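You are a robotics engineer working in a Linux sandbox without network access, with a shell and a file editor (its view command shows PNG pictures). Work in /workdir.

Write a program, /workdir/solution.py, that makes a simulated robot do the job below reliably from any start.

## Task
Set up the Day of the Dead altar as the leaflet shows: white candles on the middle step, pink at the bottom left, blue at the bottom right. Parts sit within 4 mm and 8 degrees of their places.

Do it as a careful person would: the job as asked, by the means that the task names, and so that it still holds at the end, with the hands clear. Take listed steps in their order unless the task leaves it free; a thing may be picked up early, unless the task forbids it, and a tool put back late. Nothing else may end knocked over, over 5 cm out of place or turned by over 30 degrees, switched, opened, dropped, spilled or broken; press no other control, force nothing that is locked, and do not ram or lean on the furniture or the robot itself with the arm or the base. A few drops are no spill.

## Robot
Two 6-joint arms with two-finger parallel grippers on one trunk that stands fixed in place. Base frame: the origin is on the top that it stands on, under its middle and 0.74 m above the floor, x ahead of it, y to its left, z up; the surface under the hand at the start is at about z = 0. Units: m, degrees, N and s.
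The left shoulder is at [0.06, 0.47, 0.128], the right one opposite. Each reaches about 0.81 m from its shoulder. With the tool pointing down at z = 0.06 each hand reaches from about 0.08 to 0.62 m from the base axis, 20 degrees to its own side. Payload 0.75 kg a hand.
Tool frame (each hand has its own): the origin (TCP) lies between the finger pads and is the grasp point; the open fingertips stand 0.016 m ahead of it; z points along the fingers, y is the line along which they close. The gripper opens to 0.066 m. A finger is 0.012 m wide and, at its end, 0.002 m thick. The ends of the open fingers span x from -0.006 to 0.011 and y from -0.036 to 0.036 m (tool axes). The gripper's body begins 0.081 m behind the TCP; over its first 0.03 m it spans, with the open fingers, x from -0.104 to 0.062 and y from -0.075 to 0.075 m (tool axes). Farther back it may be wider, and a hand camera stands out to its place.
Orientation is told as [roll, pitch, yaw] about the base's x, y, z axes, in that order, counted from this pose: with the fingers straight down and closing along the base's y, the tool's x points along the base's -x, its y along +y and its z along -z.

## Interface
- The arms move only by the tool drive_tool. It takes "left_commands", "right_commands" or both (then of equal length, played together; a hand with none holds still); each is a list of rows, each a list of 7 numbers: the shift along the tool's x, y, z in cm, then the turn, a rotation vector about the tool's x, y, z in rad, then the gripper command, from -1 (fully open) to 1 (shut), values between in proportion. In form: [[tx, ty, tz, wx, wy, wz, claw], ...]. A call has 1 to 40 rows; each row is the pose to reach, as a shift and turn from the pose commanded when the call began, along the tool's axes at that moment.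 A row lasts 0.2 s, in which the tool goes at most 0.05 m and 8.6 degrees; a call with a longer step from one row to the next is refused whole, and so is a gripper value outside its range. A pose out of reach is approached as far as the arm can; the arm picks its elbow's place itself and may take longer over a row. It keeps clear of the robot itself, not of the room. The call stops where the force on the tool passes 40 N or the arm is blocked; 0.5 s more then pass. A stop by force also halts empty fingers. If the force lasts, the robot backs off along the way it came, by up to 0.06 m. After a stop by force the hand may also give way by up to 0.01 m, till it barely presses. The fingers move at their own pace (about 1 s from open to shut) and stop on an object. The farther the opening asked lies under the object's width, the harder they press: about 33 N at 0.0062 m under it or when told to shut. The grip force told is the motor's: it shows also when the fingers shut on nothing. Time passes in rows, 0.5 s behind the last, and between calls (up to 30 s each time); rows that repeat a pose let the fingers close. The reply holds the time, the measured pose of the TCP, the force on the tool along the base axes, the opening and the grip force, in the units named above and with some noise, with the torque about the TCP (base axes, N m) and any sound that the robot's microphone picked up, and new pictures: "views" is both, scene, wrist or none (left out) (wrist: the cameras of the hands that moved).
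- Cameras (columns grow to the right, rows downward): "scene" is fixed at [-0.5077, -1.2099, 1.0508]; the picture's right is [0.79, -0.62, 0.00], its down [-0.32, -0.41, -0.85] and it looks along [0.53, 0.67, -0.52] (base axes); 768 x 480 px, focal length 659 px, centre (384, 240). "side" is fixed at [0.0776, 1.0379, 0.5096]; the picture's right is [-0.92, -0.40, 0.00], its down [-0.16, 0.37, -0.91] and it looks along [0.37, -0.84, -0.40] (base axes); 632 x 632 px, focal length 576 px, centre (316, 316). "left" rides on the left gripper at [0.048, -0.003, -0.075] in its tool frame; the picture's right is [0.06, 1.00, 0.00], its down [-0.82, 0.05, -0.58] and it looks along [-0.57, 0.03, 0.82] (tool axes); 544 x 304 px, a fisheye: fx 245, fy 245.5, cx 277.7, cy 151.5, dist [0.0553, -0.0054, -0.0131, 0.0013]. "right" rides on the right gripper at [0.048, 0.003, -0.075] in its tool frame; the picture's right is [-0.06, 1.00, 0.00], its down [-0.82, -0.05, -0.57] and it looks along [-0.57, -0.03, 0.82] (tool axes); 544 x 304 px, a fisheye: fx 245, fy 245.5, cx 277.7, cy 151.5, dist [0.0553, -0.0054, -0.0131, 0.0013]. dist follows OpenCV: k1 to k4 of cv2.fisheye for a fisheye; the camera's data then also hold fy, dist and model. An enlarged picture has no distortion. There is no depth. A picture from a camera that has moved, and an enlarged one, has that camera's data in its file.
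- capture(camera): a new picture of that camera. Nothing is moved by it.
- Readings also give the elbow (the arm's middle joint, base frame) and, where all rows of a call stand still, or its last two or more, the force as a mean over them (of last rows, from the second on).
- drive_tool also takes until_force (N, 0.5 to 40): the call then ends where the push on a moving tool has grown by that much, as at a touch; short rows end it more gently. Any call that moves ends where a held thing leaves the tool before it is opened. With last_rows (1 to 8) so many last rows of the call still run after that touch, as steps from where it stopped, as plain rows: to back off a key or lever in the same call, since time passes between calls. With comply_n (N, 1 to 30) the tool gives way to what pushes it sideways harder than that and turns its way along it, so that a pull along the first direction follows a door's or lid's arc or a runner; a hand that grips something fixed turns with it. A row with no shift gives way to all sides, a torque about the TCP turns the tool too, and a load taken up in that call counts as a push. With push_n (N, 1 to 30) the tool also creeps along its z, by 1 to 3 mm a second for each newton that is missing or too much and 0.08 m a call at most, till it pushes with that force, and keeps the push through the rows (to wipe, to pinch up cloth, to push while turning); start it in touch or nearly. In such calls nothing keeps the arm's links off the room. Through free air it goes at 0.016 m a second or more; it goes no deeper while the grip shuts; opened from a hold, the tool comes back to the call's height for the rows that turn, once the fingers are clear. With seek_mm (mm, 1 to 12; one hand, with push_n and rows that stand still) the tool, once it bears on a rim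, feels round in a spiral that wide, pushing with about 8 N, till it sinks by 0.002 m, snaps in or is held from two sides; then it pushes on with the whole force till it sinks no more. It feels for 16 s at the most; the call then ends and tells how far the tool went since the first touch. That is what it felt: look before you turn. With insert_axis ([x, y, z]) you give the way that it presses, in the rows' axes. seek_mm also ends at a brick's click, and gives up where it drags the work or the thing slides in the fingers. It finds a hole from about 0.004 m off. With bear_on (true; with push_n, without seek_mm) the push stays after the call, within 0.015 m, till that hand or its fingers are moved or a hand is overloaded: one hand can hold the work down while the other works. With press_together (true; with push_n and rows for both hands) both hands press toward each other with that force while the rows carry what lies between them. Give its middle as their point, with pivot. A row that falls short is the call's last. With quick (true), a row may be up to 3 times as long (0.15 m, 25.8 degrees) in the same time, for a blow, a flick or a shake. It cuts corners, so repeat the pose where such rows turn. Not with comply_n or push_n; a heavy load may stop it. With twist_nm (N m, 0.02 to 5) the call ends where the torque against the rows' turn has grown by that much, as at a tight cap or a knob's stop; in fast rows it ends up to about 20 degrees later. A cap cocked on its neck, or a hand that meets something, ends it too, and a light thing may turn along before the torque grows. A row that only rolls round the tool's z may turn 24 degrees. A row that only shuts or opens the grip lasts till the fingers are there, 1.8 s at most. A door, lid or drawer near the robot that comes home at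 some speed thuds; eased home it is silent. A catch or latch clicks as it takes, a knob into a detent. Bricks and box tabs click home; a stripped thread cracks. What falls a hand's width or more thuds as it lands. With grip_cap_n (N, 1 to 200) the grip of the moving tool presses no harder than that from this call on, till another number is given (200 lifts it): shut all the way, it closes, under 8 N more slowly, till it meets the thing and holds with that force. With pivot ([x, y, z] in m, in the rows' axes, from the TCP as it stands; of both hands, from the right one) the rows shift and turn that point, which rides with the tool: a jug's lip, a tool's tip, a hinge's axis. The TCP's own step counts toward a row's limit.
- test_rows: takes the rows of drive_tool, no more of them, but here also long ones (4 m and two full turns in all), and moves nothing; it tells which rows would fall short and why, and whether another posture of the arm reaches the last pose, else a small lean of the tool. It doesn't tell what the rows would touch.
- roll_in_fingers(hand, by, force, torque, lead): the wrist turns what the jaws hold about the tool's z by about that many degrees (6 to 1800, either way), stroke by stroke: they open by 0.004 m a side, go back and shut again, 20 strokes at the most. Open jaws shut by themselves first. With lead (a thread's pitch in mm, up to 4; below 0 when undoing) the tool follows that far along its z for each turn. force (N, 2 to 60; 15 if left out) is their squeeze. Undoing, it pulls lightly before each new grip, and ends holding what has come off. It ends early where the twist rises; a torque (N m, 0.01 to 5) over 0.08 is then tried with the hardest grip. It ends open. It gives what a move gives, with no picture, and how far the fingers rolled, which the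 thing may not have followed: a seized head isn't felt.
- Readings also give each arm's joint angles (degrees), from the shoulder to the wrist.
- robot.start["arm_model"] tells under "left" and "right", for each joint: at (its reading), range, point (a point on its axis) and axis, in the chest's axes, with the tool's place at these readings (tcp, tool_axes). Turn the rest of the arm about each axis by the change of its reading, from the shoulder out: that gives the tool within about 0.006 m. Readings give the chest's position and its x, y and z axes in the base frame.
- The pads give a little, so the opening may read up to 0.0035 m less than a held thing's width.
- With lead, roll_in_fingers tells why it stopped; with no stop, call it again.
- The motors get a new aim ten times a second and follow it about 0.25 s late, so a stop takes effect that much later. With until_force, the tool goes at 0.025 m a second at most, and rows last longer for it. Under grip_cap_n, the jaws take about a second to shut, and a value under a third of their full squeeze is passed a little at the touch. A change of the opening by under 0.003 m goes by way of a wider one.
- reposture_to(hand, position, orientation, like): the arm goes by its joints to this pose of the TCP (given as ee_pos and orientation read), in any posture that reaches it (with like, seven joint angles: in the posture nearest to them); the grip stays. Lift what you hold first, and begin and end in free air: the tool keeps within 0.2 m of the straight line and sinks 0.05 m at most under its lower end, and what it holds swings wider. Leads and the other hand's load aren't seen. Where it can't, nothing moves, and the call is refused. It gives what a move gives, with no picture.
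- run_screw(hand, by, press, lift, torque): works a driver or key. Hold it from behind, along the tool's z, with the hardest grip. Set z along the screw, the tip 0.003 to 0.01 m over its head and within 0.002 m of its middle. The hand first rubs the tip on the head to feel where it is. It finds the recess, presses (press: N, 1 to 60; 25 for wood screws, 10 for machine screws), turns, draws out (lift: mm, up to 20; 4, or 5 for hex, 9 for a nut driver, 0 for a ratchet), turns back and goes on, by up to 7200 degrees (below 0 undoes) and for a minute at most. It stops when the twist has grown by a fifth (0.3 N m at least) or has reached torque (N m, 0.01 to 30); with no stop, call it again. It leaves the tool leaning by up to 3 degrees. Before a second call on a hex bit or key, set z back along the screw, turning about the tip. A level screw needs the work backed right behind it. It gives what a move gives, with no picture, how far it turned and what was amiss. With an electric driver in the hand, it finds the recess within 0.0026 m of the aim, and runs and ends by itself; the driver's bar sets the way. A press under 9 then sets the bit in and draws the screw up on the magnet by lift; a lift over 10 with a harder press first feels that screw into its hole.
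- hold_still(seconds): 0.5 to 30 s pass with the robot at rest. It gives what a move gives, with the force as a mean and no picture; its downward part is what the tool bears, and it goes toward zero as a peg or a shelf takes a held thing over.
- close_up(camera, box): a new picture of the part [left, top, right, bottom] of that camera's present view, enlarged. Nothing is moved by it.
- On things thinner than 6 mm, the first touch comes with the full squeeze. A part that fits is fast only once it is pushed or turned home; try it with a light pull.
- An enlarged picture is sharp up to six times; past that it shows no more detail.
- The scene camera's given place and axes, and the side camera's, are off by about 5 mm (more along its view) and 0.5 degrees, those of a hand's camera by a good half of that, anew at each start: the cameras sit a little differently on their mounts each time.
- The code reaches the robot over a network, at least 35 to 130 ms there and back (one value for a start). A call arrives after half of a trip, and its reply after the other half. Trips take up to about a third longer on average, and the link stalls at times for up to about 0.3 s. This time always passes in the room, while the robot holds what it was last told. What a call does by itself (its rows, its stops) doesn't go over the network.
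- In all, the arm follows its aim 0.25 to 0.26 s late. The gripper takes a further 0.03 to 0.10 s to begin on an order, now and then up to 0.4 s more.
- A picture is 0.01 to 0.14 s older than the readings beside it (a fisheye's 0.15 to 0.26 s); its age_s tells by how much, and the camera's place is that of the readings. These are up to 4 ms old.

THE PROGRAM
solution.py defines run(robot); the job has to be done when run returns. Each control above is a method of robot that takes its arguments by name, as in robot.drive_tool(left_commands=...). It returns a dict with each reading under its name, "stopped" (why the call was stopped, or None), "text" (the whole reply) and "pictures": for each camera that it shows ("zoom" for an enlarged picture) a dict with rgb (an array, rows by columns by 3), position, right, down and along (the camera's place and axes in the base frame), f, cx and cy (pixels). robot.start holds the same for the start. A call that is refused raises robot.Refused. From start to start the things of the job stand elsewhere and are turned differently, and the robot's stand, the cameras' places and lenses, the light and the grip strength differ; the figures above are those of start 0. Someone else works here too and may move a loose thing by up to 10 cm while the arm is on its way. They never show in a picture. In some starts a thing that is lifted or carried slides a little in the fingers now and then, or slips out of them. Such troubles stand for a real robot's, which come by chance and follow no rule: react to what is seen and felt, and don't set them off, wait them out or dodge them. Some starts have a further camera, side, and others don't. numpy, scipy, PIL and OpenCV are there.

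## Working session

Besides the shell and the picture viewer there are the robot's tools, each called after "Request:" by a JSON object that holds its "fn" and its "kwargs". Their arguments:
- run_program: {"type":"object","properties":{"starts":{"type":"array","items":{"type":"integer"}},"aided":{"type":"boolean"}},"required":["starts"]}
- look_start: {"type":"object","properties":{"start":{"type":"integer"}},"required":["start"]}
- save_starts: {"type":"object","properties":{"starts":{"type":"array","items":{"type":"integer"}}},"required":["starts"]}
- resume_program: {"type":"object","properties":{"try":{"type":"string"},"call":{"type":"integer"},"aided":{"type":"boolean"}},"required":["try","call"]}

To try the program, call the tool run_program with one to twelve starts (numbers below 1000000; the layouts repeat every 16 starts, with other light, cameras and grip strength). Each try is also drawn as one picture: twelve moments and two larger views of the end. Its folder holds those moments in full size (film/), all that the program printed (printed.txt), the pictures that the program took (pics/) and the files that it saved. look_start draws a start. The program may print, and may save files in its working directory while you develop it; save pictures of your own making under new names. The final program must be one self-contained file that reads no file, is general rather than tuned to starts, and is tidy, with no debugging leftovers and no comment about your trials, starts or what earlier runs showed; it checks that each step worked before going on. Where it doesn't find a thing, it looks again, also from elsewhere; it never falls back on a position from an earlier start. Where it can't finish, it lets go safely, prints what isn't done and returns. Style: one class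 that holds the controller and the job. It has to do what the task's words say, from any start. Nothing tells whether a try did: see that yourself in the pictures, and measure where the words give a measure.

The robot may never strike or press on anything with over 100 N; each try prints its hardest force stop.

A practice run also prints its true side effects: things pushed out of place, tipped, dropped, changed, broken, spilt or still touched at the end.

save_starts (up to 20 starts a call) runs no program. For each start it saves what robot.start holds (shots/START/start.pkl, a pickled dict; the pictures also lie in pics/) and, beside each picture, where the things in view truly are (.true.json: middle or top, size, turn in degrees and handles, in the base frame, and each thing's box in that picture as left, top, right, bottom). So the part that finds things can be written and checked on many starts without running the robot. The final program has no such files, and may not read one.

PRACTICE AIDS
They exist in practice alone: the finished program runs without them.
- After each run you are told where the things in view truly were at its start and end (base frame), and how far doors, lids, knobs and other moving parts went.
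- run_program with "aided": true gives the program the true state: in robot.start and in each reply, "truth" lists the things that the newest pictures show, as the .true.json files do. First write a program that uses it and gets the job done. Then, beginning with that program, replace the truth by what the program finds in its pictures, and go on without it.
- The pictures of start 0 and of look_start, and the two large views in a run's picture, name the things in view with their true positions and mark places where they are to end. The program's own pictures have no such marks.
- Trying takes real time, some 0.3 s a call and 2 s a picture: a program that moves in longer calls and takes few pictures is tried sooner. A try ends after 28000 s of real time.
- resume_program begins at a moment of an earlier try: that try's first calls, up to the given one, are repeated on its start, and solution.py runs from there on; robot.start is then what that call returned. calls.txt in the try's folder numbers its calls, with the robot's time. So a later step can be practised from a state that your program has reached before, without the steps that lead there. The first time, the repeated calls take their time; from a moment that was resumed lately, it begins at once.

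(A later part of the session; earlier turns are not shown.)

```bash
cd /workdir/dev; cat src/p5_planning.py src/p6_handling.py
```

```text
    def vantage(self, arm, points, distances, slope, eyes=(), ghosts=(), subject=None):
        """Joint angles at which a hand's camera sees points freely, at about a slope and across the view of eyes."""
        centre = points.mean(0)
        azimuth, slant, distance, roll = combos(around(16), np.arange(0, 73, 12) * DEG, distances, around(8))
        sights = shift(*centre) @ turn("z", azimuth) @ turn("y", slant) @ turn("z", roll) @ DOWN @ shift(z=-distance)
        joints, able = self.reach(arm, sights @ turn("y", GAZE) @ shift(*-arm.mount[:3, 3]))
        cost = (700 * abs(slant - slope * DEG) + distance + .3 * effort(joints - self.joints(arm))
                + 60 * abs(joints[:, 3]) + self.random.normal(0, 50 * self.whim, len(able)))[able]
        joints, sights, other = joints[able], sights[able], self.other(arm)
        screens = self.others(subject) + self.stand()
        screens += ghosts[-5:] or self.links(other, self.joints(other), other.width)
        for point in points:
            offsets = sights[:, :3, 3] - point
            cost += 1500 / len(points) * (cast(screens, point, unit(offsets))[0] < norm(offsets, axis=1))
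        if len(eyes):
            alike = np.max((sights[:, :3, 2] @ unit(centre - eyes).T) ** 2, 1)
            cost += 500 * (alike + alike ** 20)
        room = self.obstacles(arm, ghosts=ghosts), hand_beads(OPEN)
        for batch in np.array_split(joints[cost.argsort()], len(cost) // 100 + 1):
            free = batch[self.clearance(arm, batch, *room, limit=2 * SAFE) > (SAFE if self.floor else 1.7 * SAFE)]
            if len(free):
                return free[0]
        raise LookupError("no view for the %s arm" % arm.name)

    def look(self, arm, window=WIDE, rough=False):
        """A view by a hand's camera, placed by the altar if that shows in it."""
        view = self.picture(arm.name, window)
        self.register(view, rough)
        return view

    def look_from(self, arm, joints, window=WIDE):
        arm.opening = OPEN
        self.travel(arm, joints)
        return self.look(arm, window)

    # -------------------------------------------------------------- planning

    @staticmethod
    @cache
    def grasps(kind, play, awkward=False):
        """The ways in which a hand can hold a part, in groups of one width: tool poses in the part's frame.

        For a part that lies awkwardly they come in finer steps.
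        """
        groups, skin = [], cKDTree(SHAPES[kind].skin)
        tilts = np.arange(-170, 190, 10 / 3 if awkward else 10)
        swivels = (0, -10, 10) if awkward and family(kind) not in HOLES else [0]
        for point, yaw, slants, width, bite, handicap in GRASPS[family(kind)]:
            swivel, slant, tilt, flip = np.radians(combos(swivels, slants, tilts, (0, 180) if point[1] else [0]))
            tools = (turn("z", swivel) @ shift(*point) @ turn("z", yaw * DEG) @ turn("x", slant) @ turn("y", tilt)
                     @ turn("z", flip) @ DOWN @ shift(-PADS[0], 0, bite - 16))
            opening = min(width + play, OPEN)
            hand = hand_beads(opening)
            tools = tools[(skin.query(apply(tools, hand[:, :3]))[0] - hand[:, 3]).min(1) > 1]
            groups.append(Record(tools=symmetries(kind)[:, None] @ tools, cost=handicap + (16 - play) / 2, width=width,
                                 opening=opening, awkward=awkward))
        return groups

    @staticmethod
    def stages(part, tools, rise=0):
        """Tool poses, three on the way of an empty hand away from a part there, and three on that of a hand with it."""
        back, raised = tools @ shift(z=-BACK), shift(z=rise) @ tools
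        if part.kind == "tamal":
            back = shift(z=BACK) @ tools
        return np.stack([tools, (tools + back) / 2, back, shift(z=35) @ back,
                         (tools + raised) / 2, raised, raised + (back - tools) * .45])

    def ease(self, arm, stages, obstacles, opening, awkward=False):
        """How well an arm can go through the stages of taking hold or letting go; -inf where it cannot.

        For a part that lies awkwardly the margins are thinner, and the arm may fall a little short of the outer stages.
        """
        joints, least = self.reach(arm, stages)[0].reshape(len(stages), -1, 6), .5 if awkward else 2
        spares = np.minimum(joints - JOINT_LOW, JOINT_HIGH - joints) / DEG
        spares[[2, 3, 5, 6]] += 4 * awkward
        spare = spares.min((0, 2))
        room = np.where((spare > least) & (np.ptp(joints, axis=0).max(1) < 1), ROOMY, 0.)
        for stage in joints:
            free = room > least
            room[free] = np.minimum(room[free], self.clearance(
                arm, stage[free], obstacles, hand_beads(opening), ROOMY, close=True))
        tilt = np.arccos(-stages[0, ..., 2, 2].clip(-1, 1)).ravel()
        cost = (80 / np.maximum(room, .5) + 40 / np.clip(spare, .5, 30)
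                + joints[0, :, 3] ** 2 + joints[0, :, 5] ** 2 / 4 + 2 * tilt ** 2)
        for tool in arm.shunned:
            change = (stages[0] - tool).reshape(-1, 4, 4)
            cost += 8 * np.exp(-3 * (change[:, :3, :3] ** 2).sum((1, 2))) * (norm(change[:, :3, 3], axis=1) < 110)
        return np.where(room > least, -cost, -np.inf).reshape(stages.shape[1:-2])

    def takings(self, arm, part, group, obstacles):
        """How well an arm can lift a part by each of a group of grasps."""
        tools = part.pose @ group.tools
        able, scores = self.reach(arm, tools)[1], np.full(tools.shape[:2], -np.inf)
        if able.any():
            scores[able] = self.ease(arm, self.stages(part, tools[able], RISE), obstacles, group.opening, group.awkward)
        return scores

    def access(self, part, ghosts=()):
        """How well a hand can take hold of a part, also if further things stand about."""
        obstacles = self.obstacles(ignored=[part], ghosts=ghosts)
        return max(self.takings(arm, part, group, obstacles).max() - group.cost
                   for arm in self.arms for group in self.grasps(part.kind, 8))

    def settings(self, arm, part, task, tools, opening):
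        """For grasps of a part: the tool poses at which it is let go at its goal, and how well the arm manages them."""
        drop = np.maximum(task.depth + 14 - apply(tools, PADS)[..., 2], 0) * (task.depth > 40)
        poses = shift(z=drop) @ task.goal @ tools
        stages = self.stages(part, poses, task.depth - drop + HOVER)
        return poses, self.ease(arm, stages, self.obstacles(ignored=[part]), opening)

    def transfer(self, part, task, detour=-np.inf):
        """The best arm, grasp and tool pose to take a part to a goal. A change of grip on the way is worth detour."""
        obstacles, best = self.obstacles(ignored=[part]), Record(score=-np.inf, direct=False)
        awkward = self.access(part) < AWKWARD
        task = Record(goal=shift(z=2.5 * awkward) @ task.goal, depth=task.depth)  # a low grip lets go a little early
        for group in self.grasps(part.kind, 16, awkward) + self.grasps(part.kind, 8, awkward):
            for arm in self.arms if best.score < -20 - group.cost else ():
                take = self.takings(arm, part, group, obstacles)
                usable = np.isfinite(take.max(0))
                if usable.any():
                    take, tools = take[:, usable], group.tools[:, usable]
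                    places, leave = self.settings(arm, part, task, tools, group.opening)
                    scores = (take.max(0) + np.maximum(leave.max(0), detour) - group.cost
                              + self.random.normal(0, self.whim, usable.sum()))
                    if scores.max() > best.score:
                        index = scores.argmax()
                        best = Record(score=scores.max(), part=part, arm=arm, group=group,
                                      grip=inv(tools[take[:, index].argmax(), index]),
                                      place=places[leave[:, index].argmax(), index],
                                      direct=leave[:, index].max() > detour)
        return best

    @staticmethod
    def hand_gap(giver, tool, opening):
        """The room between a hand that holds a part, and then lets go, and another at a pose in the part's frame."""
        own, hand = hand_beads(giver.width + 14), hand_beads(opening)
        holder = apply(inv(giver.grip) @ shift(z=[0, -BACK]), own[:, :3]).reshape(-1, 3)
        return (cdist(apply(tool, hand[:, :3]), holder) - hand[:, 3:] - np.tile(own[:, 3], 2)).min()

    def meeting(self, giver, task):
        """Where a hand offers what it holds to the other one, and how that one takes it."""
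        part, taker, options = giver.held, self.other(giver), []
        for group in self.grasps(part.kind, 16):
            leave = self.settings(taker, part, task, group.tools, group.opening)[1]
            worth = np.maximum(leave.max(0), POOR) - group.cost
            for tool, value in zip(group.tools.reshape(-1, 4, 4), np.tile(worth, len(group.tools))):
                gap = self.hand_gap(giver, tool, group.opening)
                if gap > 2.5:
                    options.append((value - 40 / min(gap, 12), tool, group))
        obstacles = self.obstacles(ignored=[part])
        spots = self.random.uniform((120, -160, 180), (330, 160, 380), (3000, 3))
        poses = twist(np.c_[spots, Rotation.random(len(spots), self.random).as_rotvec()]) @ shift(*-part.shape.centre)
        poses = poses[obstacles.query(spots)[0] > part.shape.radius + SAFE]
        for _, tool, group in sorted(options, key=lambda option: -option[0])[:30]:
            scores = (self.ease(giver, self.stages(part, poses @ inv(giver.grip)), obstacles, OPEN)
                      + self.ease(taker, self.stages(part, poses @ tool), obstacles, OPEN) - poses[:, 2, 3] / 100)
            for pose in poses[np.argsort(-scores)[:min(5, np.isfinite(scores).sum())]]:
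                offer = self.reach(giver, pose @ inv(giver.grip))[0]
                ahead = self.obstacles(ignored=self.things, ghosts=self.links(giver, offer, 0)[:3])
                approach = self.reach(taker, self.stages(part, pose @ tool))[0]
                if self.clearance(taker, approach, ahead, hand_beads(0)).min() > 12:
                    return offer, Record(part=part, arm=taker, group=group, grip=inv(tool))
        raise RuntimeError("no way to pass the %s to the other hand" % part.kind)

    # -------------------------------------------------------------- handling

    def post_watch(self, arm, part, task, tool, passing=()):
        """Takes the other hand out of an arm's way, to where its camera will see the part over its goal."""
        joints = self.reach(arm, np.array([*passing, *self.stages(part, tool, task.depth + HOVER)[[3, 0, 6]]]))[0]
        postures = [*np.linspace(joints[-4:][0], joints[-1], 5), *joints]
        ghosts = [link for posture in postures for link in self.links(arm, posture, 40)]
        foot = part.shape.corners[part.shape.corners[:, 2] < 25]
        points = apply(shift(z=task.depth + np.array([10, 40])) @ task.goal, foot[::len(foot) // 4 + 1]).reshape(-1, 3)
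        watcher, eye = self.other(arm), (tool @ arm.mount)[:3, 3]
        watcher.opening = OPEN
        distances = np.add((230, 290, 360, 450), 90 * (part.kind == "arch"))
        try:
            self.travel(watcher, self.vantage(watcher, points, distances, 50, [eye], ghosts, part))
        except LookupError:
            self.log("   no watch")  #D
            self.travel(watcher, HOME)

    def make_way(self, arm, tool):
        """Travels to a tool pose, if need be after sending the other arm home. Tells whether it was sent."""
        with suppress(LookupError):
            self.travel(arm, self.reach(arm, tool)[0])
            return False
        self.travel(self.other(arm), HOME)
        self.travel(arm, self.reach(arm, tool)[0])
        return True

    def swings(self, part, pads, views):
        """Poses that a held part may have: the supposed one, then the likeliest ones swung round between the pads."""
        poses = pads @ turn("y", around(24)) @ inv(pads) @ part.pose
        yield poses[0]
        shown = [presence(views, thing(part.kind, pose), self.others(part)) for pose in poses[1:]]
        yield from poses[1:][np.argsort(-np.nan_to_num(shown))[:3]]

    def measure(self, arm, views):
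        """Finds how a part sits in the fingers. Tells whether it is seen there."""
        part, pads, found = arm.held, self.tool(arm) @ shift(*PADS), []
        part.pose = self.tool(arm) @ arm.grip
        before = arm.grip  #D
        for pose in self.swings(part, pads, views):
            item = thing(part.kind, pose)
            quality = locate(views, item, self.others(part), (1.2, .4, 1.2, 1, 2.2, 1), pads)
            self.log("  measure", quality, untwist(shift(*-PADS) @ inv(self.tool(arm)) @ item.pose @ inv(before) @ shift(*PADS)) / [1, 1, 1, DEG, DEG, DEG], item.info, views, item)  #D
            found.append((np.nan_to_num(quality) - .12 * bool(found), item.pose))
            if quality > .6:
                break
        quality, pose = max(found, key=lambda entry: entry[0])
        if quality > .45:
            part.pose, arm.grip = pose, inv(self.tool(arm)) @ pose
        return quality > .45

    def close_on(self, plan):
        """Goes in along the fingers and shuts them on a part."""
        arm, part, tool = plan.arm, plan.part, plan.part.pose @ inv(plan.grip)
        if not self.reach(arm, self.stages(part, tool)[:2 if plan.group.awkward else 4])[1].all():
            raise RuntimeError("the %s is not as it seemed" % part.kind)
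        arm.play, arm.slack, self.spot = plan.group.opening - plan.group.width, 10, middle(part)
        self.glide(arm, *self.stages(part, tool)[[2, 0]])
        self.log("  at grasp", untwist(inv(tool) @ self.tool(arm)) / [1, 1, 1, DEG, DEG, DEG])  #D
        if norm((self.tool(arm) - tool)[:3, 3]) > 8:
            self.glide(arm, *self.stages(part, tool)[2:4])
            raise RuntimeError("the fingers do not get to the %s" % part.kind)
        soft = part.kind in ("tamal", "marigold") and plan.group.width > 15
        self.set_jaws(arm, 0, grip_cap_n=4 if soft else 25)
        self.log("  width", arm.width, plan.group.width)  #D
        if arm.width < .7 or abs(arm.width + 2 - plan.group.width) > 7:
            self.let_go(arm, part)
            raise RuntimeError("the fingers missed the %s" % part.kind)
        arm.held, arm.held_width = part, arm.width
        arm.grip = inv(self.tool(arm)) @ part.pose
        arm.grip[1, 3] -= apply(arm.grip @ inv(plan.grip), PADS)[1]

    def let_go(self, arm, part):
        """Opens the fingers a little and backs off along them."""
        arm.held = None
        self.set_jaws(arm, min(arm.width + 1 + arm.play, OPEN))
        self.glide(arm, *self.stages(part, self.tool(arm))[2:4])

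    def pick_up(self, plan):
        """Goes to a part, makes sure that it and its neighbours are still there, and lifts it."""
        arm, part = plan.arm, plan.part
        arm.opening = plan.group.opening
        self.make_way(arm, self.stages(part, part.pose @ inv(plan.grip))[3])
        planned, expected, view = part.pose, middle(part), self.look(arm)
        self.log("  presence", *[(item.kind, round(float(presence([view], item, self.others(item))), 2)) for item in self.parts() if norm(middle(item) - expected) < 160])  #D
        gone = [item for item in self.parts()
                if norm(middle(item) - expected) < 160 and presence([view], item, self.others(item)) < .15]
        self.things = self.others(*gone)
        there = not gone and self.recheck(part, [view]) and norm(middle(part) - expected) <= 7
        if not there or norm(untwist(inv(planned) @ part.pose)[3:]) > 10 * DEG:
            self.log("  gone", [(item.kind, middle(item)) for item in gone], [view])  #D
            self.spot = expected
            raise RuntimeError("things have been moved")
        self.close_on(plan)
        self.lift(arm)

    def lift(self, arm):
        """Lifts what a hand has taken, and higher than usual if that brings it clear of a neighbour."""
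        raised, away = self.stages(arm.held, self.tool(arm), RISE)[5:]
        tools, obstacles = shift(z=np.arange(0, 70, 10)) @ away, self.obstacles(arm)
        joints, able = self.reach(arm, tools)
        room = self.clearance(arm, joints, obstacles, self.hand(arm), ROOMY)
        able &= (room > room[0] - 3) & (np.abs(joints - joints[0]).max(1) < .5)
        able &= self.clearance(arm, joints, obstacles, hand_beads(arm.width)) > 5
        self.glide(arm, raised, tools[np.where(np.minimum.accumulate(able), room, -np.inf).argmax()], pace=7)

    def hand_over(self, giver, task):
        """Passes a part to the other hand, which takes it as it suits the goal."""
        offer, plan = self.meeting(giver, task)
        taker = plan.arm
        self.travel(taker, HOME)
        self.travel(giver, offer)
        taker.opening = plan.group.opening
        self.travel(taker, self.reach(taker, plan.part.pose @ inv(plan.grip) @ shift(z=-BACK))[0])
        if not self.measure(giver, [self.look(arm) for arm in self.arms]):
            raise RuntimeError("the %s is not seen in the fingers" % task.kind)
        if self.hand_gap(giver, inv(plan.grip), plan.group.opening) < 1:
            raise RuntimeError("the %s has slid in the fingers" % task.kind)
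        self.close_on(plan)
        self.let_go(giver, plan.part)
        self.travel(giver, HOME)

    def best_setting(self, arm, task, like):
        """The tool pose, near another one, at which a hand best lets go of what it holds at a goal; None if it cannot.

        If need be the part is let go leaning, and a little early, as far as the goal's slack allows.
        """
        form, pivots = arm.held.shape, shift(*task.goal[:3, 3]) @ turn("z", around(9))
        for lean in task.slack * np.array([0, .15, .4, 1]):
            seats = (pivots @ turn("x", lean * DEG) @ inv(pivots) @ task.goal)[:9 if lean else 1]
            lift = apply(task.goal, form.corners)[:, 2].min() - apply(seats, form.corners)[..., 2].min(1)
            seats = inv(task.goal) @ shift(z=lift + min(.6 * lean, 8)) @ seats
            tools = (seats[:, None] @ symmetries(arm.held.kind) @ inv(arm.grip)).reshape(-1, 4, 4)
            poses, scores = self.settings(arm, arm.held, task, tools, min(arm.width + arm.play, OPEN))
            if np.isfinite(scores.max()):
                if lean: self.log("   lean", lean)  #D
                return poses[(scores - 5 * norm((poses - like)[:, :3, :3], axis=(1, 2))).argmax()]
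        return None

    def sits(self, arm, feet, seat):
        """Whether both hands' cameras show the feet of a held part at their places."""
        seen = self.measure(arm, [self.look(arm), self.look(self.other(arm), NEAR)])
        self.log("  sunk", norm(apply(self.tool(arm) @ arm.grip, feet) - apply(seat, feet), axis=1).max(), arm.held.kind)  #D
        return seen and norm(apply(self.tool(arm) @ arm.grip, feet) - apply(seat, feet), axis=1).max() < 12

    def put_down(self, arm, task, tool):
        """Brings a part over a goal, corrects by what both hands' cameras see, and lowers it till it sits."""
        part, watcher, base = arm.held, self.other(arm), task.base and self.occupant(task.base)
        feet = np.array([(0, y, 0) for y in ((-120, 120) if part.kind == "arch" else [0])])
        aside = (base.pose - task.base.goal)[:2, 3] if base else (0, 0)
        rim = max(task.depth - (tool @ arm.grip - task.goal)[2, 3], 1)
        self.make_way(arm, self.stages(part, tool, rim + HOVER)[6])
        if effort(self.joints(watcher) - HOME) < 30:
            self.post_watch(arm, part, task, tool)
        for attempt in range(4):
            if not self.measure(arm, [self.look(arm), self.look(watcher, NEAR)]) and task.kind:
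                raise RuntimeError("the %s is not seen in the fingers" % task.kind)
            tool = self.best_setting(arm, task, tool)
            if tool is None:
                raise RuntimeError("the %s has turned in the fingers" % part.kind)
            seat = tool @ arm.grip
            rim = max(task.depth - (seat - task.goal)[2, 3], 1)
            if norm(untwist(inv(tool) @ self.tool(arm))[3:]) > 8 * DEG:
                self.make_way(arm, self.stages(part, tool, rim + HOVER)[6])
            self.glide(arm, shift(*aside, rim + HOVER) @ tool, shift(*aside, rim + 3 + 3 * len(feet)) @ tool, pace=7)
            mouths = apply(shift(*aside, rim) @ seat, feet)
            self.land(arm, apply(arm.grip, feet), mouths, min(2.5 * rim, 7), 1 if base else .6)
            height = (part.pose - seat)[2, 3]
            self.log("  dipped", height - rim, (apply(part.pose, feet) - apply(seat, feet)).ravel())  #D
            if rim > 5 and height < rim - 2:
                self.glide(arm, shift(z=-3) @ tool, pace=4)
                height = (part.pose - seat)[2, 3]
                self.log("  lowered", (apply(part.pose, feet) - apply(seat, feet)).ravel())  #D
            self.spot = seat[:3, 3]
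            if height < max(2 + attempt, rim / 3) and (task.kind not in SLENDER or self.sits(arm, feet, seat)):
                self.let_go(arm, part)
                if not self.recheck(part, [self.look(arm), self.look(watcher, NEAR)], task.goal):
                    raise RuntimeError("the %s did not stay" % part.kind)
                return
            self.glide(arm, *self.stages(part, tool, rim + HOVER)[5:], pace=7)
        raise RuntimeError("the %s does not go in" % part.kind)

    def move(self, plan, task):
        """Takes a part straight to a goal."""
        arm, part = plan.arm, plan.part
        self.log("move", part.kind, arm.name, plan.score, middle(part), "to", task.goal[:3, 3], "tilt", np.arccos(-plan.grip[2, 2].clip(-1, 1)) / DEG, "open", plan.group.opening)  #D
        self.post_watch(arm, part, task, plan.place, self.stages(part, part.pose @ inv(plan.grip), RISE)[[3, 0, 6]])
        self.pick_up(plan)
        self.put_down(arm, task, plan.place @ plan.grip @ inv(arm.grip))

    def deliver(self, arm, task):
        """Puts what a hand holds at a goal, if its grip allows that. Tells whether it did."""
        tool = self.best_setting(arm, task, np.zeros((4, 4)))
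        if tool is not None:
            self.log("deliver", arm.held.kind, arm.name, task.goal[:3, 3])  #D
            self.post_watch(arm, arm.held, task, tool, [self.tool(arm)])
            self.put_down(arm, task, tool)
        return tool is not None

    def parkings(self, part, rest, slack=20):
        """Goals for a part that rests in some way on free places of the table, those in front of the altar first."""
        places = np.insert(area((60, -420), (420, 460), 20).reshape(-1, 2), 2, 10, 1)
        room = np.minimum(self.obstacles(ignored=[part]).query(places)[0] - part.shape.radius, 60)
        worth = self.random.normal(6 * room - norm(places - self.altar.pose[:3, 3], axis=1), 40 * self.whim)
        covered = ground(self.others(part) + self.stand()[1:], places[:, :2]) > 0
        worth[(room < 10) | covered | ~self.on_table(places, 110)] = -np.inf
        yaws = around(1 if part.kind in ROUND and abs(rest[2, 2]) > .99 else 4)
        for _ in range(8):
            place = places[worth.argmax()]
            for yaw in yaws if np.isfinite(worth.max()) else ():
                yield Record(kind=None, goal=shift(*place[:2]) @ turn("z", yaw) @ rest, depth=3, slack=slack, base=None)
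            worth[norm(places - place, axis=1) < 110] = -np.inf

    def park(self, part, task):
        """Moves a part to a place on the table from which it can be taken to its goal. Tells whether there is one."""
        options, access = [], self.access(part)
        for stop in self.parkings(part, rests(part.kind)[0]):
            plan = self.transfer(part, stop)
            if plan.direct:
                onward = self.transfer(thing(part.kind, stop.goal), task, POOR).score
                options.append((plan.score + onward, plan, stop))
                if onward > -35 and plan.score > access - 30:
                    break
        if options:
            self.move(*max(options, key=lambda option: option[0])[1:])
        return bool(options)
```

```bash
cd /workdir/dev; sed -n 283,375p <(cat src/p1_geometry.py src/p3_motion.py); cat src/p7_job.py
```

```text
     beads((22, -25, -88, 17), (22, 25, -88, 17), 3), beads((35, 0, -95, 18), (52, 0, -83, 15), 2),
     beads((-92, 0, -115, 29), (-12, 0, -115, 29), 5), beads((0, 0, -145, 38), (0, 0, -190, 42), 2)])
LINKS = [shape(*[solid(np.vstack([ball(bead[:3], bead[3]) for bead in row[[0, -1]]]), BLACK) for row in rows])
         for rows in LINK_BEADS]
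FINGER = np.vstack([box((-2, 8), (0, 2), [16]), box((-7, 12), (1.3, 9), [0]), box((-18, 19), (4, 23), [-30]),
                    box((-24, 30), (5, 26), [-48]), box((-18, 20), (7, 26), [-73])])
FINGERS = {side: shape(solid(FINGER * (1, side, 1), BLACK)) for side in (1, -1)}
PEDESTAL = shape(solid(lathe((105, -128), (105, -112), sides=12), BLACK),
                 solid(lathe((75, -112), (72, -45), (55, 30), sides=12), BLACK),
                 solid(box((-200, -60), (-50, 50), (-128, -50)), BLACK))
KEEP_OUT = (0, 0, -75, 119)  # a sphere under the shoulder that the robot does not let its hand enter
HUB = 40  # how near the wrist may come to the waist's axis, where the tool's pose no longer decides the posture
MAST = shape(solid(lathe((45, 0), (45, 50), (25, 80), sides=12), BLACK),
             solid(np.vstack([ball((-10, 0, 80), 26), ball((-170, 0, 580), 32)]), BLACK),
             solid(ball((-135, 0, 670), 85), BLACK))


def hand_beads(opening):
    """Spheres that fill an empty hand, in the tool's frame."""
    fingers = FINGER_BEADS + (0, opening / 2, 0, 0)
    return np.vstack([*LINK_BEADS[2], fingers, fingers * (1, -1, 1, 1)])


def frames(joints):
    """Poses of the upper arm, the forearm and the tool, seen from the shoulder."""
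    waist, shoulder, elbow, roll, wrist, spin = np.moveaxis(joints, -1, 0)
    upper = turn("z", waist) @ turn("y", shoulder)
    fore = upper @ shift(60, 0, 300) @ turn("y", elbow) @ turn("z", roll)
    return upper, fore, fore @ shift(z=FOREARM) @ turn("y", wrist) @ turn("z", spin) @ shift(z=HAND)


def forward(joints):
    return frames(joints)[2]


def inverse(tool):
    """Joint angles for tool poses seen from the shoulder; beyond reach the elbow comes out just past its limit."""
    x, y, z = np.moveaxis(tool[..., :3, 3] - HAND * tool[..., :3, 2], -1, 0)
    cosine = (x * x + y * y + z * z - UPPER_ARM ** 2 - FOREARM ** 2) / (2 * UPPER_ARM * FOREARM)
    bend = np.maximum(np.arccos(np.clip(cosine, -1, 1)), JOINT_LOW[2] - RESERVE - BEND)
    lean = np.arctan2(np.hypot(x, y), z) - np.arctan2(FOREARM * np.sin(bend), UPPER_ARM + FOREARM * np.cos(bend))
    waist = np.arctan2(y, x)
    wrist = turn("y", -lean - bend) @ turn("z", -waist) @ tool
    return np.stack([waist, lean - BEND, bend + BEND, np.arctan2(wrist[..., 1, 2], wrist[..., 0, 2]),
                     np.arccos(np.clip(wrist[..., 2, 2], -1, 1)), np.arctan2(wrist[..., 2, 1], -wrist[..., 2, 0])], -1)


def sag(joints):
    """How far the arm's weight pulls each joint beyond its command."""
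    upper, fore = np.sin(joints[..., 1] + BEND), np.sin(joints[..., 1] + joints[..., 2])
    angles = np.zeros_like(joints)
    angles[..., 1], angles[..., 2] = .7 * upper + .55 * fore, .6 * fore
    return angles * DEG


# ------------------------------------------------------------------ the job

SAFE = 25  # clearance kept on the way from one place to another
ROOMY = 16  # clearance that is ample while taking hold or letting go
BACK = 45  # how far the hand backs off along its fingers
RISE = 50  # how far a part is lifted straight up
HOVER = 15  # how far over the rim of its seat a part is brought in
AWKWARD = -25  # a part lies awkwardly if the best way to take it is worth less
POOR = -60  # the worth of a way to take or leave a part that is just good enough
DETOUR = {"cross": -15, "candle": -25, "arch": -40}  # the worth of passing a part to the other hand
PATIENCE = 21  # how many tries a step gets
HOME = np.array([0, -38, 88, 0, 100, 0]) * DEG
TRAVEL = np.array([450, 450, 350, 130, 180, 90])  # roughly how far the hand goes for a radian of each joint
MIDDLE = np.array([330, 40])  # the middle of the working area
ARM_DOUBT = np.r_[np.array([4, 1.5, 1.5, 3.5, 2, 2]) * DEG,  # how far joint readings, base and camera mount may be off
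                  25, 25, 2, np.array([.4, .4, .1]) * DEG, 3, 3, 3, np.full(3, .35 * DEG)]
ARM_SCATTER = np.r_[.35, .35, .3, np.full(3, .06 * DEG)]


def effort(change):
    """The size of a change of joint angles."""
    return norm(change * TRAVEL, axis=-1)


class AltarSetter:
    """Finds the parts, plans the arms' moves and sets the altar up in the leaflet's order."""

    def __init__(self, robot):
        self.robot = robot
        self.troubles = RuntimeError, LookupError, ValueError, cv2.error, robot.Refused
        self.random = np.random.default_rng(0)
        self.cameras = {name: Record(lens=picture, pose=self.camera_pose(picture), white=np.full(3, 5.3))
                        for name, picture in robot.start["pictures"].items()}
        self.arms = [self.new_arm("left", 1), self.new_arm("right", -1)]
        self.read(robot.start)
        for arm in self.arms:
            arm.mount = arm.given_mount = inv(self.tool(arm)) @ self.cameras[arm.name].pose
        self.table = Record(pose=shift(*MIDDLE), half=np.array([380, 580]))

    # -------------------------------------------------------------- the job

    def study_altar(self, arm):
        """Finds the altar, and from several views of it the true build of an arm. Returns the views."""
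        views = []
        for slope in (0, 20, 45, 30, 45, 10, 30, 20, 45):
            eyes = [view.pose[:3, 3] for view in views]
            if arm.sightings:
                joints = self.vantage(arm, middle(self.altar)[None] + 20 * UP, (370, 420), slope, eyes)
            else:
                joints = self.vantage(arm, np.array([[*MIDDLE, 0.]]), (410, 460, 520), slope / 2, eyes)
            self.travel(arm, joints)
            if not any(each.sightings for each in self.arms):
                self.altar, self.things = None, []
                view, altar = self.picture(arm.name, WIDE), thing("altar", shift(MIDDLE[0] - 137, MIDDLE[1]))
                altar.pose = search([view], altar, scatter(altar, 220, 10, range(-20, 21, 5)), 9)
                self.altar, self.things = altar, [altar]
            views.append(self.look(arm, NEAR if arm.sightings else WIDE, rough=True))
            if len(arm.sightings) > 4:
                break
        if len(arm.sightings) < 3:
            raise LookupError("the altar is not found")
        return views

    def scan(self, arm):
        """Views of an arm's half of the table."""
        views = []
        for x, y in ((120, 60), (100, 280), (300, 520), (330, 290), (560, 480), (620, 250), (620, 20)):
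            joints = self.vantage(arm, np.array([[x, y * arm.side, 1.]]), (410, 460, 520, 600), 0)
            views.append(self.look_from(arm, joints))
        self.travel(arm, HOME)
        return views

    def survey(self):
        """Raises the hands, finds the altar and the things on the table, and lists the leaflet's steps."""
        for arm in self.arms:
            self.anchor(arm)
            self.glide(arm, shift(z=max(0, 340 - self.tool(arm)[2, 3])) @ self.tool(arm), pace=20)
        self.go_home()
        views = [view for arm in self.arms for view in self.study_altar(arm) + self.scan(arm)]
        self.recentre()
        self.take_stock(views)
        for kind, base, spot, depth in LEAFLET:
            base = None if base is None else self.tasks[base]
            goal = (base.goal if base else self.altar.pose) @ shift(*spot)
            self.tasks.append(Record(kind=kind, base=base, goal=goal, depth=depth, slack=5 if depth < 10 else 1.5,
                                     tries=0, settled=False))
        for self.whim in (2, 3):
            if self.missing():
                self.search_table()
        self.floor = self.whim = 0

    def take_stock(self, views):
        """Finds the table, and on it the things as they are laid out."""
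        for view in views:
            self.aim_view(view)
            self.balance(view)
        self.find_table(views)
        for kind, count in STOCK.items():
            self.seek(kind, count, views)

    def parts(self):
        """The known parts that no hand holds."""
        return [item for item in self.others(*[arm.held for arm in self.arms]) if family(item.kind) in GRASPS]

    def recheck(self, item, views, pose=None):
        """Refits a thing that should show in the views, and forgets it if it is not there. Tells whether it is."""
        item.pose = item.pose if pose is None else pose
        before = item.pose  #D
        standing = item.pose[2, 2] > .99 and item.pose[2, 3] < 9
        spread = (1.5, 1.5, .3, .2, .2, 2) if standing else (1.5, 1.5, 1.5, 1.5, 1.5, 2)
        quality = locate(views, item, self.others(item), spread, shift(*middle(item)), far=item.kind != "white candle")
        self.log("  " + {"pick_up": "before grasp", "put_down": "placed"}.get(__import__("sys")._getframe(1).f_code.co_name, "recheck"), quality, middle(item) - apply(before, item.shape.centre), untwist(item.pose @ inv(before))[3:] / DEG, item.info, item.kind, views, item)  #D
        quality = credit(views, item, self.others(item), quality)
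        self.log("   credit", quality, item.kind)  #D
        if quality < .3:
            self.things = self.others(item)
        return not quality < .3

    def occupant(self, task):
        """The part that is at a task's goal or nearly so."""
        return next((part for part in self.parts()
                     if part.kind == task.kind and norm(middle(part) - apply(task.goal, part.shape.centre)) < 40), None)

    def done(self, task):
        """Whether a task's part sits in its place; the first tries are held to a finer measure than the job asks."""
        part, base = self.occupant(task), task.base and self.occupant(task.base)
        if part is None:
            return False
        offset = middle(part) - apply(task.goal, part.shape.centre)
        distance, turned = norm(offset), (inv(task.goal) @ part.pose).diagonal()
        if base and part.kind == "tamal":  # no hollow centres it, so it is measured from its plate too, with a margin
            distance = max(distance, norm((offset - (base.pose - task.base.goal)[:3, 3])[:2])) + .6
        angle = np.arccos(min(turned[2], 1) if part.kind in ROUND and part.kind != "ring" else
                          min(np.abs(turned[2 * (part.kind == "ring"):]))) / DEG
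        if task.tries in (1, 2) and not task.settled:
            task.settled = (distance < 3.2 and offset[2] < 1.6 + task.depth / 20
                            and angle < (2.5 if part.kind == "vase" else 5))
            return task.settled
        return distance < 4 and angle < 8

    def review(self, spot):
        """Looks at a place from several sides, and brings what is known of the things around it up to date."""
        views, free = [], sorted((arm for arm in self.arms if not arm.held), key=lambda arm: -arm.side * spot[1])
        self.go_home()
        for arm, slopes in zip(free[:1] + free[-1:], ((10, 45), (45,))):
            for slope in slopes:
                with suppress(LookupError):
                    eyes = [view.pose[:3, 3] for view in views]
                    views.append(self.look_from(arm, self.vantage(arm, spot[None], (340, 400, 480), slope, eyes)))
            self.travel(arm, HOME)
        for item in self.supports()[1:] + sorted(self.parts(), key=lambda part: -middle(part)[2]):
            if any(task.base and self.occupant(task.base) is item and self.done(task) for task in self.tasks):
                continue  # the part on top of it sits well and hides it
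            if norm(middle(item) - spot) < 250 and np.isfinite(presence(views, item, self.others(item))):
                self.recheck(item, self.best_views(views, item))
        self.restock(views, spot[:2] - 260, spot[:2] + 260)

    def find_tip(self, candle):
        """Looks squarely at a fallen candle, to tell which of its ends is the tip."""
        arm, centre = self.arms[int(middle(candle)[1] < 0)], candle.shape.centre
        ends = apply(candle.pose, np.outer([0, 2], centre))
        self.go_home()
        view = self.look_from(arm, self.vantage(arm, ends, (180, 240, 300, 400), 0, ends[:1], subject=candle), NEAR)
        rivals = [thing(candle.kind, candle.pose @ shift(*centre) @ way @ shift(*slide * UP - centre))
                  for way in (np.eye(4), DOWN) for slide in (0, 5)]
        qualities = [fit([view], item, self.others(candle), (.7, .7, 4, .5, .5, .5), (4, 2, 1), item.pose)[0]
                     for item in rivals]
        self.log("  tip", np.array(qualities), candle.pose[:3, 2], candle.pose[:3, 2] @ unit(middle(candle) - view.pose[:3, 3]), [view], candle)  #D
        candle.pose = rivals[np.argmax(qualities)].pose

    def missing(self):
        """How many things of each kind are not accounted for."""
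        return {kind: count - len(self.named(kind)) for kind, count in STOCK.items() if len(self.named(kind)) < count}

    def restock(self, views, *region):
        """Seeks the missing things, however they lie."""
        for kind, count in self.missing().items():
            self.seek(kind, count, views, *region, anyhow=True)

    def search_table(self):
        """Looks over the whole table for the things that are missing."""
        self.log("SEARCH", self.missing())  #D
        self.go_home()
        self.restock([view for arm in self.arms if not arm.held for view in self.scan(arm)])

    def clear_back(self):
        """Brings forward the parts that are hard to get at, or would be once the altar is set."""
        dressing = [thing(task.kind, task.goal) for task in self.tasks]
        last = {task.kind: index for index, task in enumerate(self.tasks)}
        for self.whim in (0, 1, 1, 2, 2, 3):
            behind = [part for part in self.parts() if family(part.kind) not in HOLES
                      and self.access(part, dressing[:last[part.kind]]) < max(self.access(part) - 5, AWKWARD)]
            if not behind:
                return
            for part in behind:
                if any(part is item for item in self.parts()):
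                    self.log("back", part.kind, middle(part))  #D
                    self.attempt(self.park, part, self.tasks[last[part.kind]])
                    for arm in self.arms:
                        self.lay_down(arm)

    def advance(self, task):
        """Does what a task needs next."""
        arm = next((arm for arm in self.arms if arm.held), None)
        if arm:
            wanted = arm.held.kind == task.kind and task.tries % 5
            if wanted and self.deliver(arm, task):
                return
            if wanted and (family(task.kind) in DETOUR or arm.slack == 30):
                return self.hand_over(arm, task)
            return self.set_aside(arm)
        for above in self.tasks:
            if above.base is task and self.occupant(above):
                return self.park(self.occupant(above), above)
        if task.base and self.occupant(task) and task.tries % 3 == 0 and self.park(self.occupant(task), task):
            return self.advance(task.base)
        used = [self.occupant(other) for other in self.tasks if other is not task]
        spare = [part for part in self.others(*used) if part.kind == task.kind]
        parts = [self.occupant(task)] if self.occupant(task) else spare
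        if not parts:
            task.tries += 3
            return self.search_table()
        for part in parts:
            if family(part.kind) == "candle" and part.pose[2, 2] < .9:
                self.find_tip(part)
        plans = [self.transfer(part, task, DETOUR.get(family(task.kind), -20 - 10 * task.tries)) for part in parts]
        plan = max(plans, key=lambda plan: plan.score)
        if np.isinf(plan.score):
            self.spot, task.tries = middle(parts[0]), task.tries + 3
            raise RuntimeError("the %s is out of reach" % task.kind)
        if plan.direct:
            self.move(plan, task)
        elif family(task.kind) in DETOUR or not self.park(plan.part, task):
            self.log("move", plan.part.kind, plan.arm.name, plan.score, middle(plan.part), "by the other hand")  #D
            self.travel(self.other(plan.arm), HOME)
            self.pick_up(plan)
            self.hand_over(plan.arm, task)

    def set_aside(self, arm):
        """Puts what a hand holds down on the table; each time that this fails, the part may be let go more askew."""
        slack, arm.slack = arm.slack, min(3 * arm.slack, 90)
        ways = rests(arm.held.kind)[:None if slack > 10 else 1]
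        if not any(self.deliver(arm, stop) for rest in ways for stop in self.parkings(arm.held, rest, slack)):
            raise RuntimeError("no place to put the %s down" % arm.held.kind)

    def attempt(self, action, *arguments):
        """Does an action; if that goes wrong, looks at the place where it did, and for whatever got lost."""
        self.spot, known = None, len(self.things)
        try:
            action(*arguments)
        except self.troubles as trouble:
            print("Setback:", trouble)
            self.log("TROUBLE", repr(trouble), __import__("traceback").format_exc() if type(trouble) not in (RuntimeError, LookupError) else "")  #D
            for arm in self.arms:
                arm.shunned.append(self.tool(arm))
            with suppress(*self.troubles):
                self.go_home()
                if self.spot is not None:
                    self.review(np.append(self.spot[:2], 20))
        if len(self.things) < known:
            with suppress(*self.troubles):
                self.search_table()

    def lay_down(self, arm):
        """Frees a hand of what it holds: on a free place of the table, or else on whatever is under it."""
        for _ in range(4):
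            if arm.held:
                self.attempt(self.set_aside, arm)
        if arm.held:
            part = arm.held
            corners = apply(part.pose, part.shape.corners)
            gap = (corners[:, 2] - ground(self.others(part), corners[:, :2])).min()
            self.glide(arm, shift(z=-gap) @ self.tool(arm), pace=5)
            self.let_go(arm, part)

    def work(self):
        """Does the whole job, leaves the hands empty and clear, and tells what is not done."""
        try:
            self.survey()
            self.log("CHECKPOINT")  #D
            self.clear_back()
            self.carry_on()
        except self.troubles as trouble:
            print("Stopped:", trouble)
            self.log("CRASH", __import__("traceback").format_exc())  #D
        for arm in self.arms:
            with suppress(*self.troubles):
                self.lay_down(arm)
                self.go_home()
        undone = [task.kind for task in self.tasks if not self.done(task)] if self.tasks else ["all steps"]
        print("Not done: " + ", ".join(undone) if undone else "The altar is set up.")

    def next_task(self):
        """The first step that is not done, can be done, and has not been given up."""
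        pending = (task for task in self.tasks if not self.done(task) and task.tries < PATIENCE)
        return next((task for task in pending if not task.base or self.done(task.base)), None)

    def carry_on(self):
        """Works through the leaflet's steps, and looks the whole altar over at the end."""
        while task := self.next_task():
            self.log("CHECKPOINT")  #D
            self.whim = min(task.tries, 3)
            task.tries += 1
            self.attempt(self.advance, task)
            if not self.next_task():
                self.log("CHECKPOINT", "final")  #D
                self.attempt(self.review, middle(self.altar) + 50 * UP)
        self.log("UNDONE", [task.kind for task in self.tasks if not self.done(task)])  #D
```

```bash
cd /workdir/dev; cat seq.py; cat probe2.py; ls ../runs/053_start481 ../runs/052_start481; cat ../runs/052_start481/printed.txt; sed -n 195,212p ../runs/052_start481/calls.txt | cut -c1-400
```

```text
import sys,glob
d=glob.glob(f'/workdir/runs/{sys.argv[1]}')[0]
L=[l.split() for l in open(d+'/calls.txt')]
Z=iter(sorted(glob.glob(d+'/pics/*zoom.png')))
t0=0; out=[]; run=[]
for l in L:
    n,t,k=int(l[0]),float(l[1]),l[3]
    if k=='close_up':
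        if run: out.append((n,'['+' '.join(run)+']')); run=[]
        out.append((n,f'P{n}={next(Z)[-12:-9]}'))
    else: run.append(('R' if k!='drive_tool' else '')+'%.1f'%(t-t0))
    t0=t
print(' '.join(o for n,o in out if int(sys.argv[2])<=n<=int(sys.argv[3])))
def run(robot):
    print("\n".join(l for l in robot.start["text"].split("\n") if "chest" not in l)[:1500])
    robot.close_up(camera="right", box=[120, 0, 424, 304])
    robot.capture(camera="scene")
    robot.capture(camera="left")
    try:
        robot.capture(camera="side")
    except Exception as e:
        print(e)
../runs/052_start481:
calls.txt
film
film.png
pics
printed.txt
solution.py

../runs/053_start481:
calls.txt
film
film.png
pics
printed.txt
solution.py
Setback: the left arm stopped: stopped in row 7 (left hand): the force on the tool passed its limit at 40 N (the readings are from after the stop); the commanded pose is now the measured one
The altar is set up.
195 507.9 s drive_tool
196 508.8 s drive_tool
197 509.8 s drive_tool
198 510.8 s drive_tool
199 512.7 s drive_tool
200 514.7 s drive_tool
201 518.3 s drive_tool
202 518.3 s close_up
203 518.5 s close_up
204 521.9 s drive_tool
205 522.7 s reposture_to
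206 531.3 s drive_tool
207 532.5 s drive_tool
208 533.2 s reposture_to
209 540.0 s drive_tool
210 540.8 s reposture_to
211 546.0 s drive_tool
212 546.1 s close_up
```

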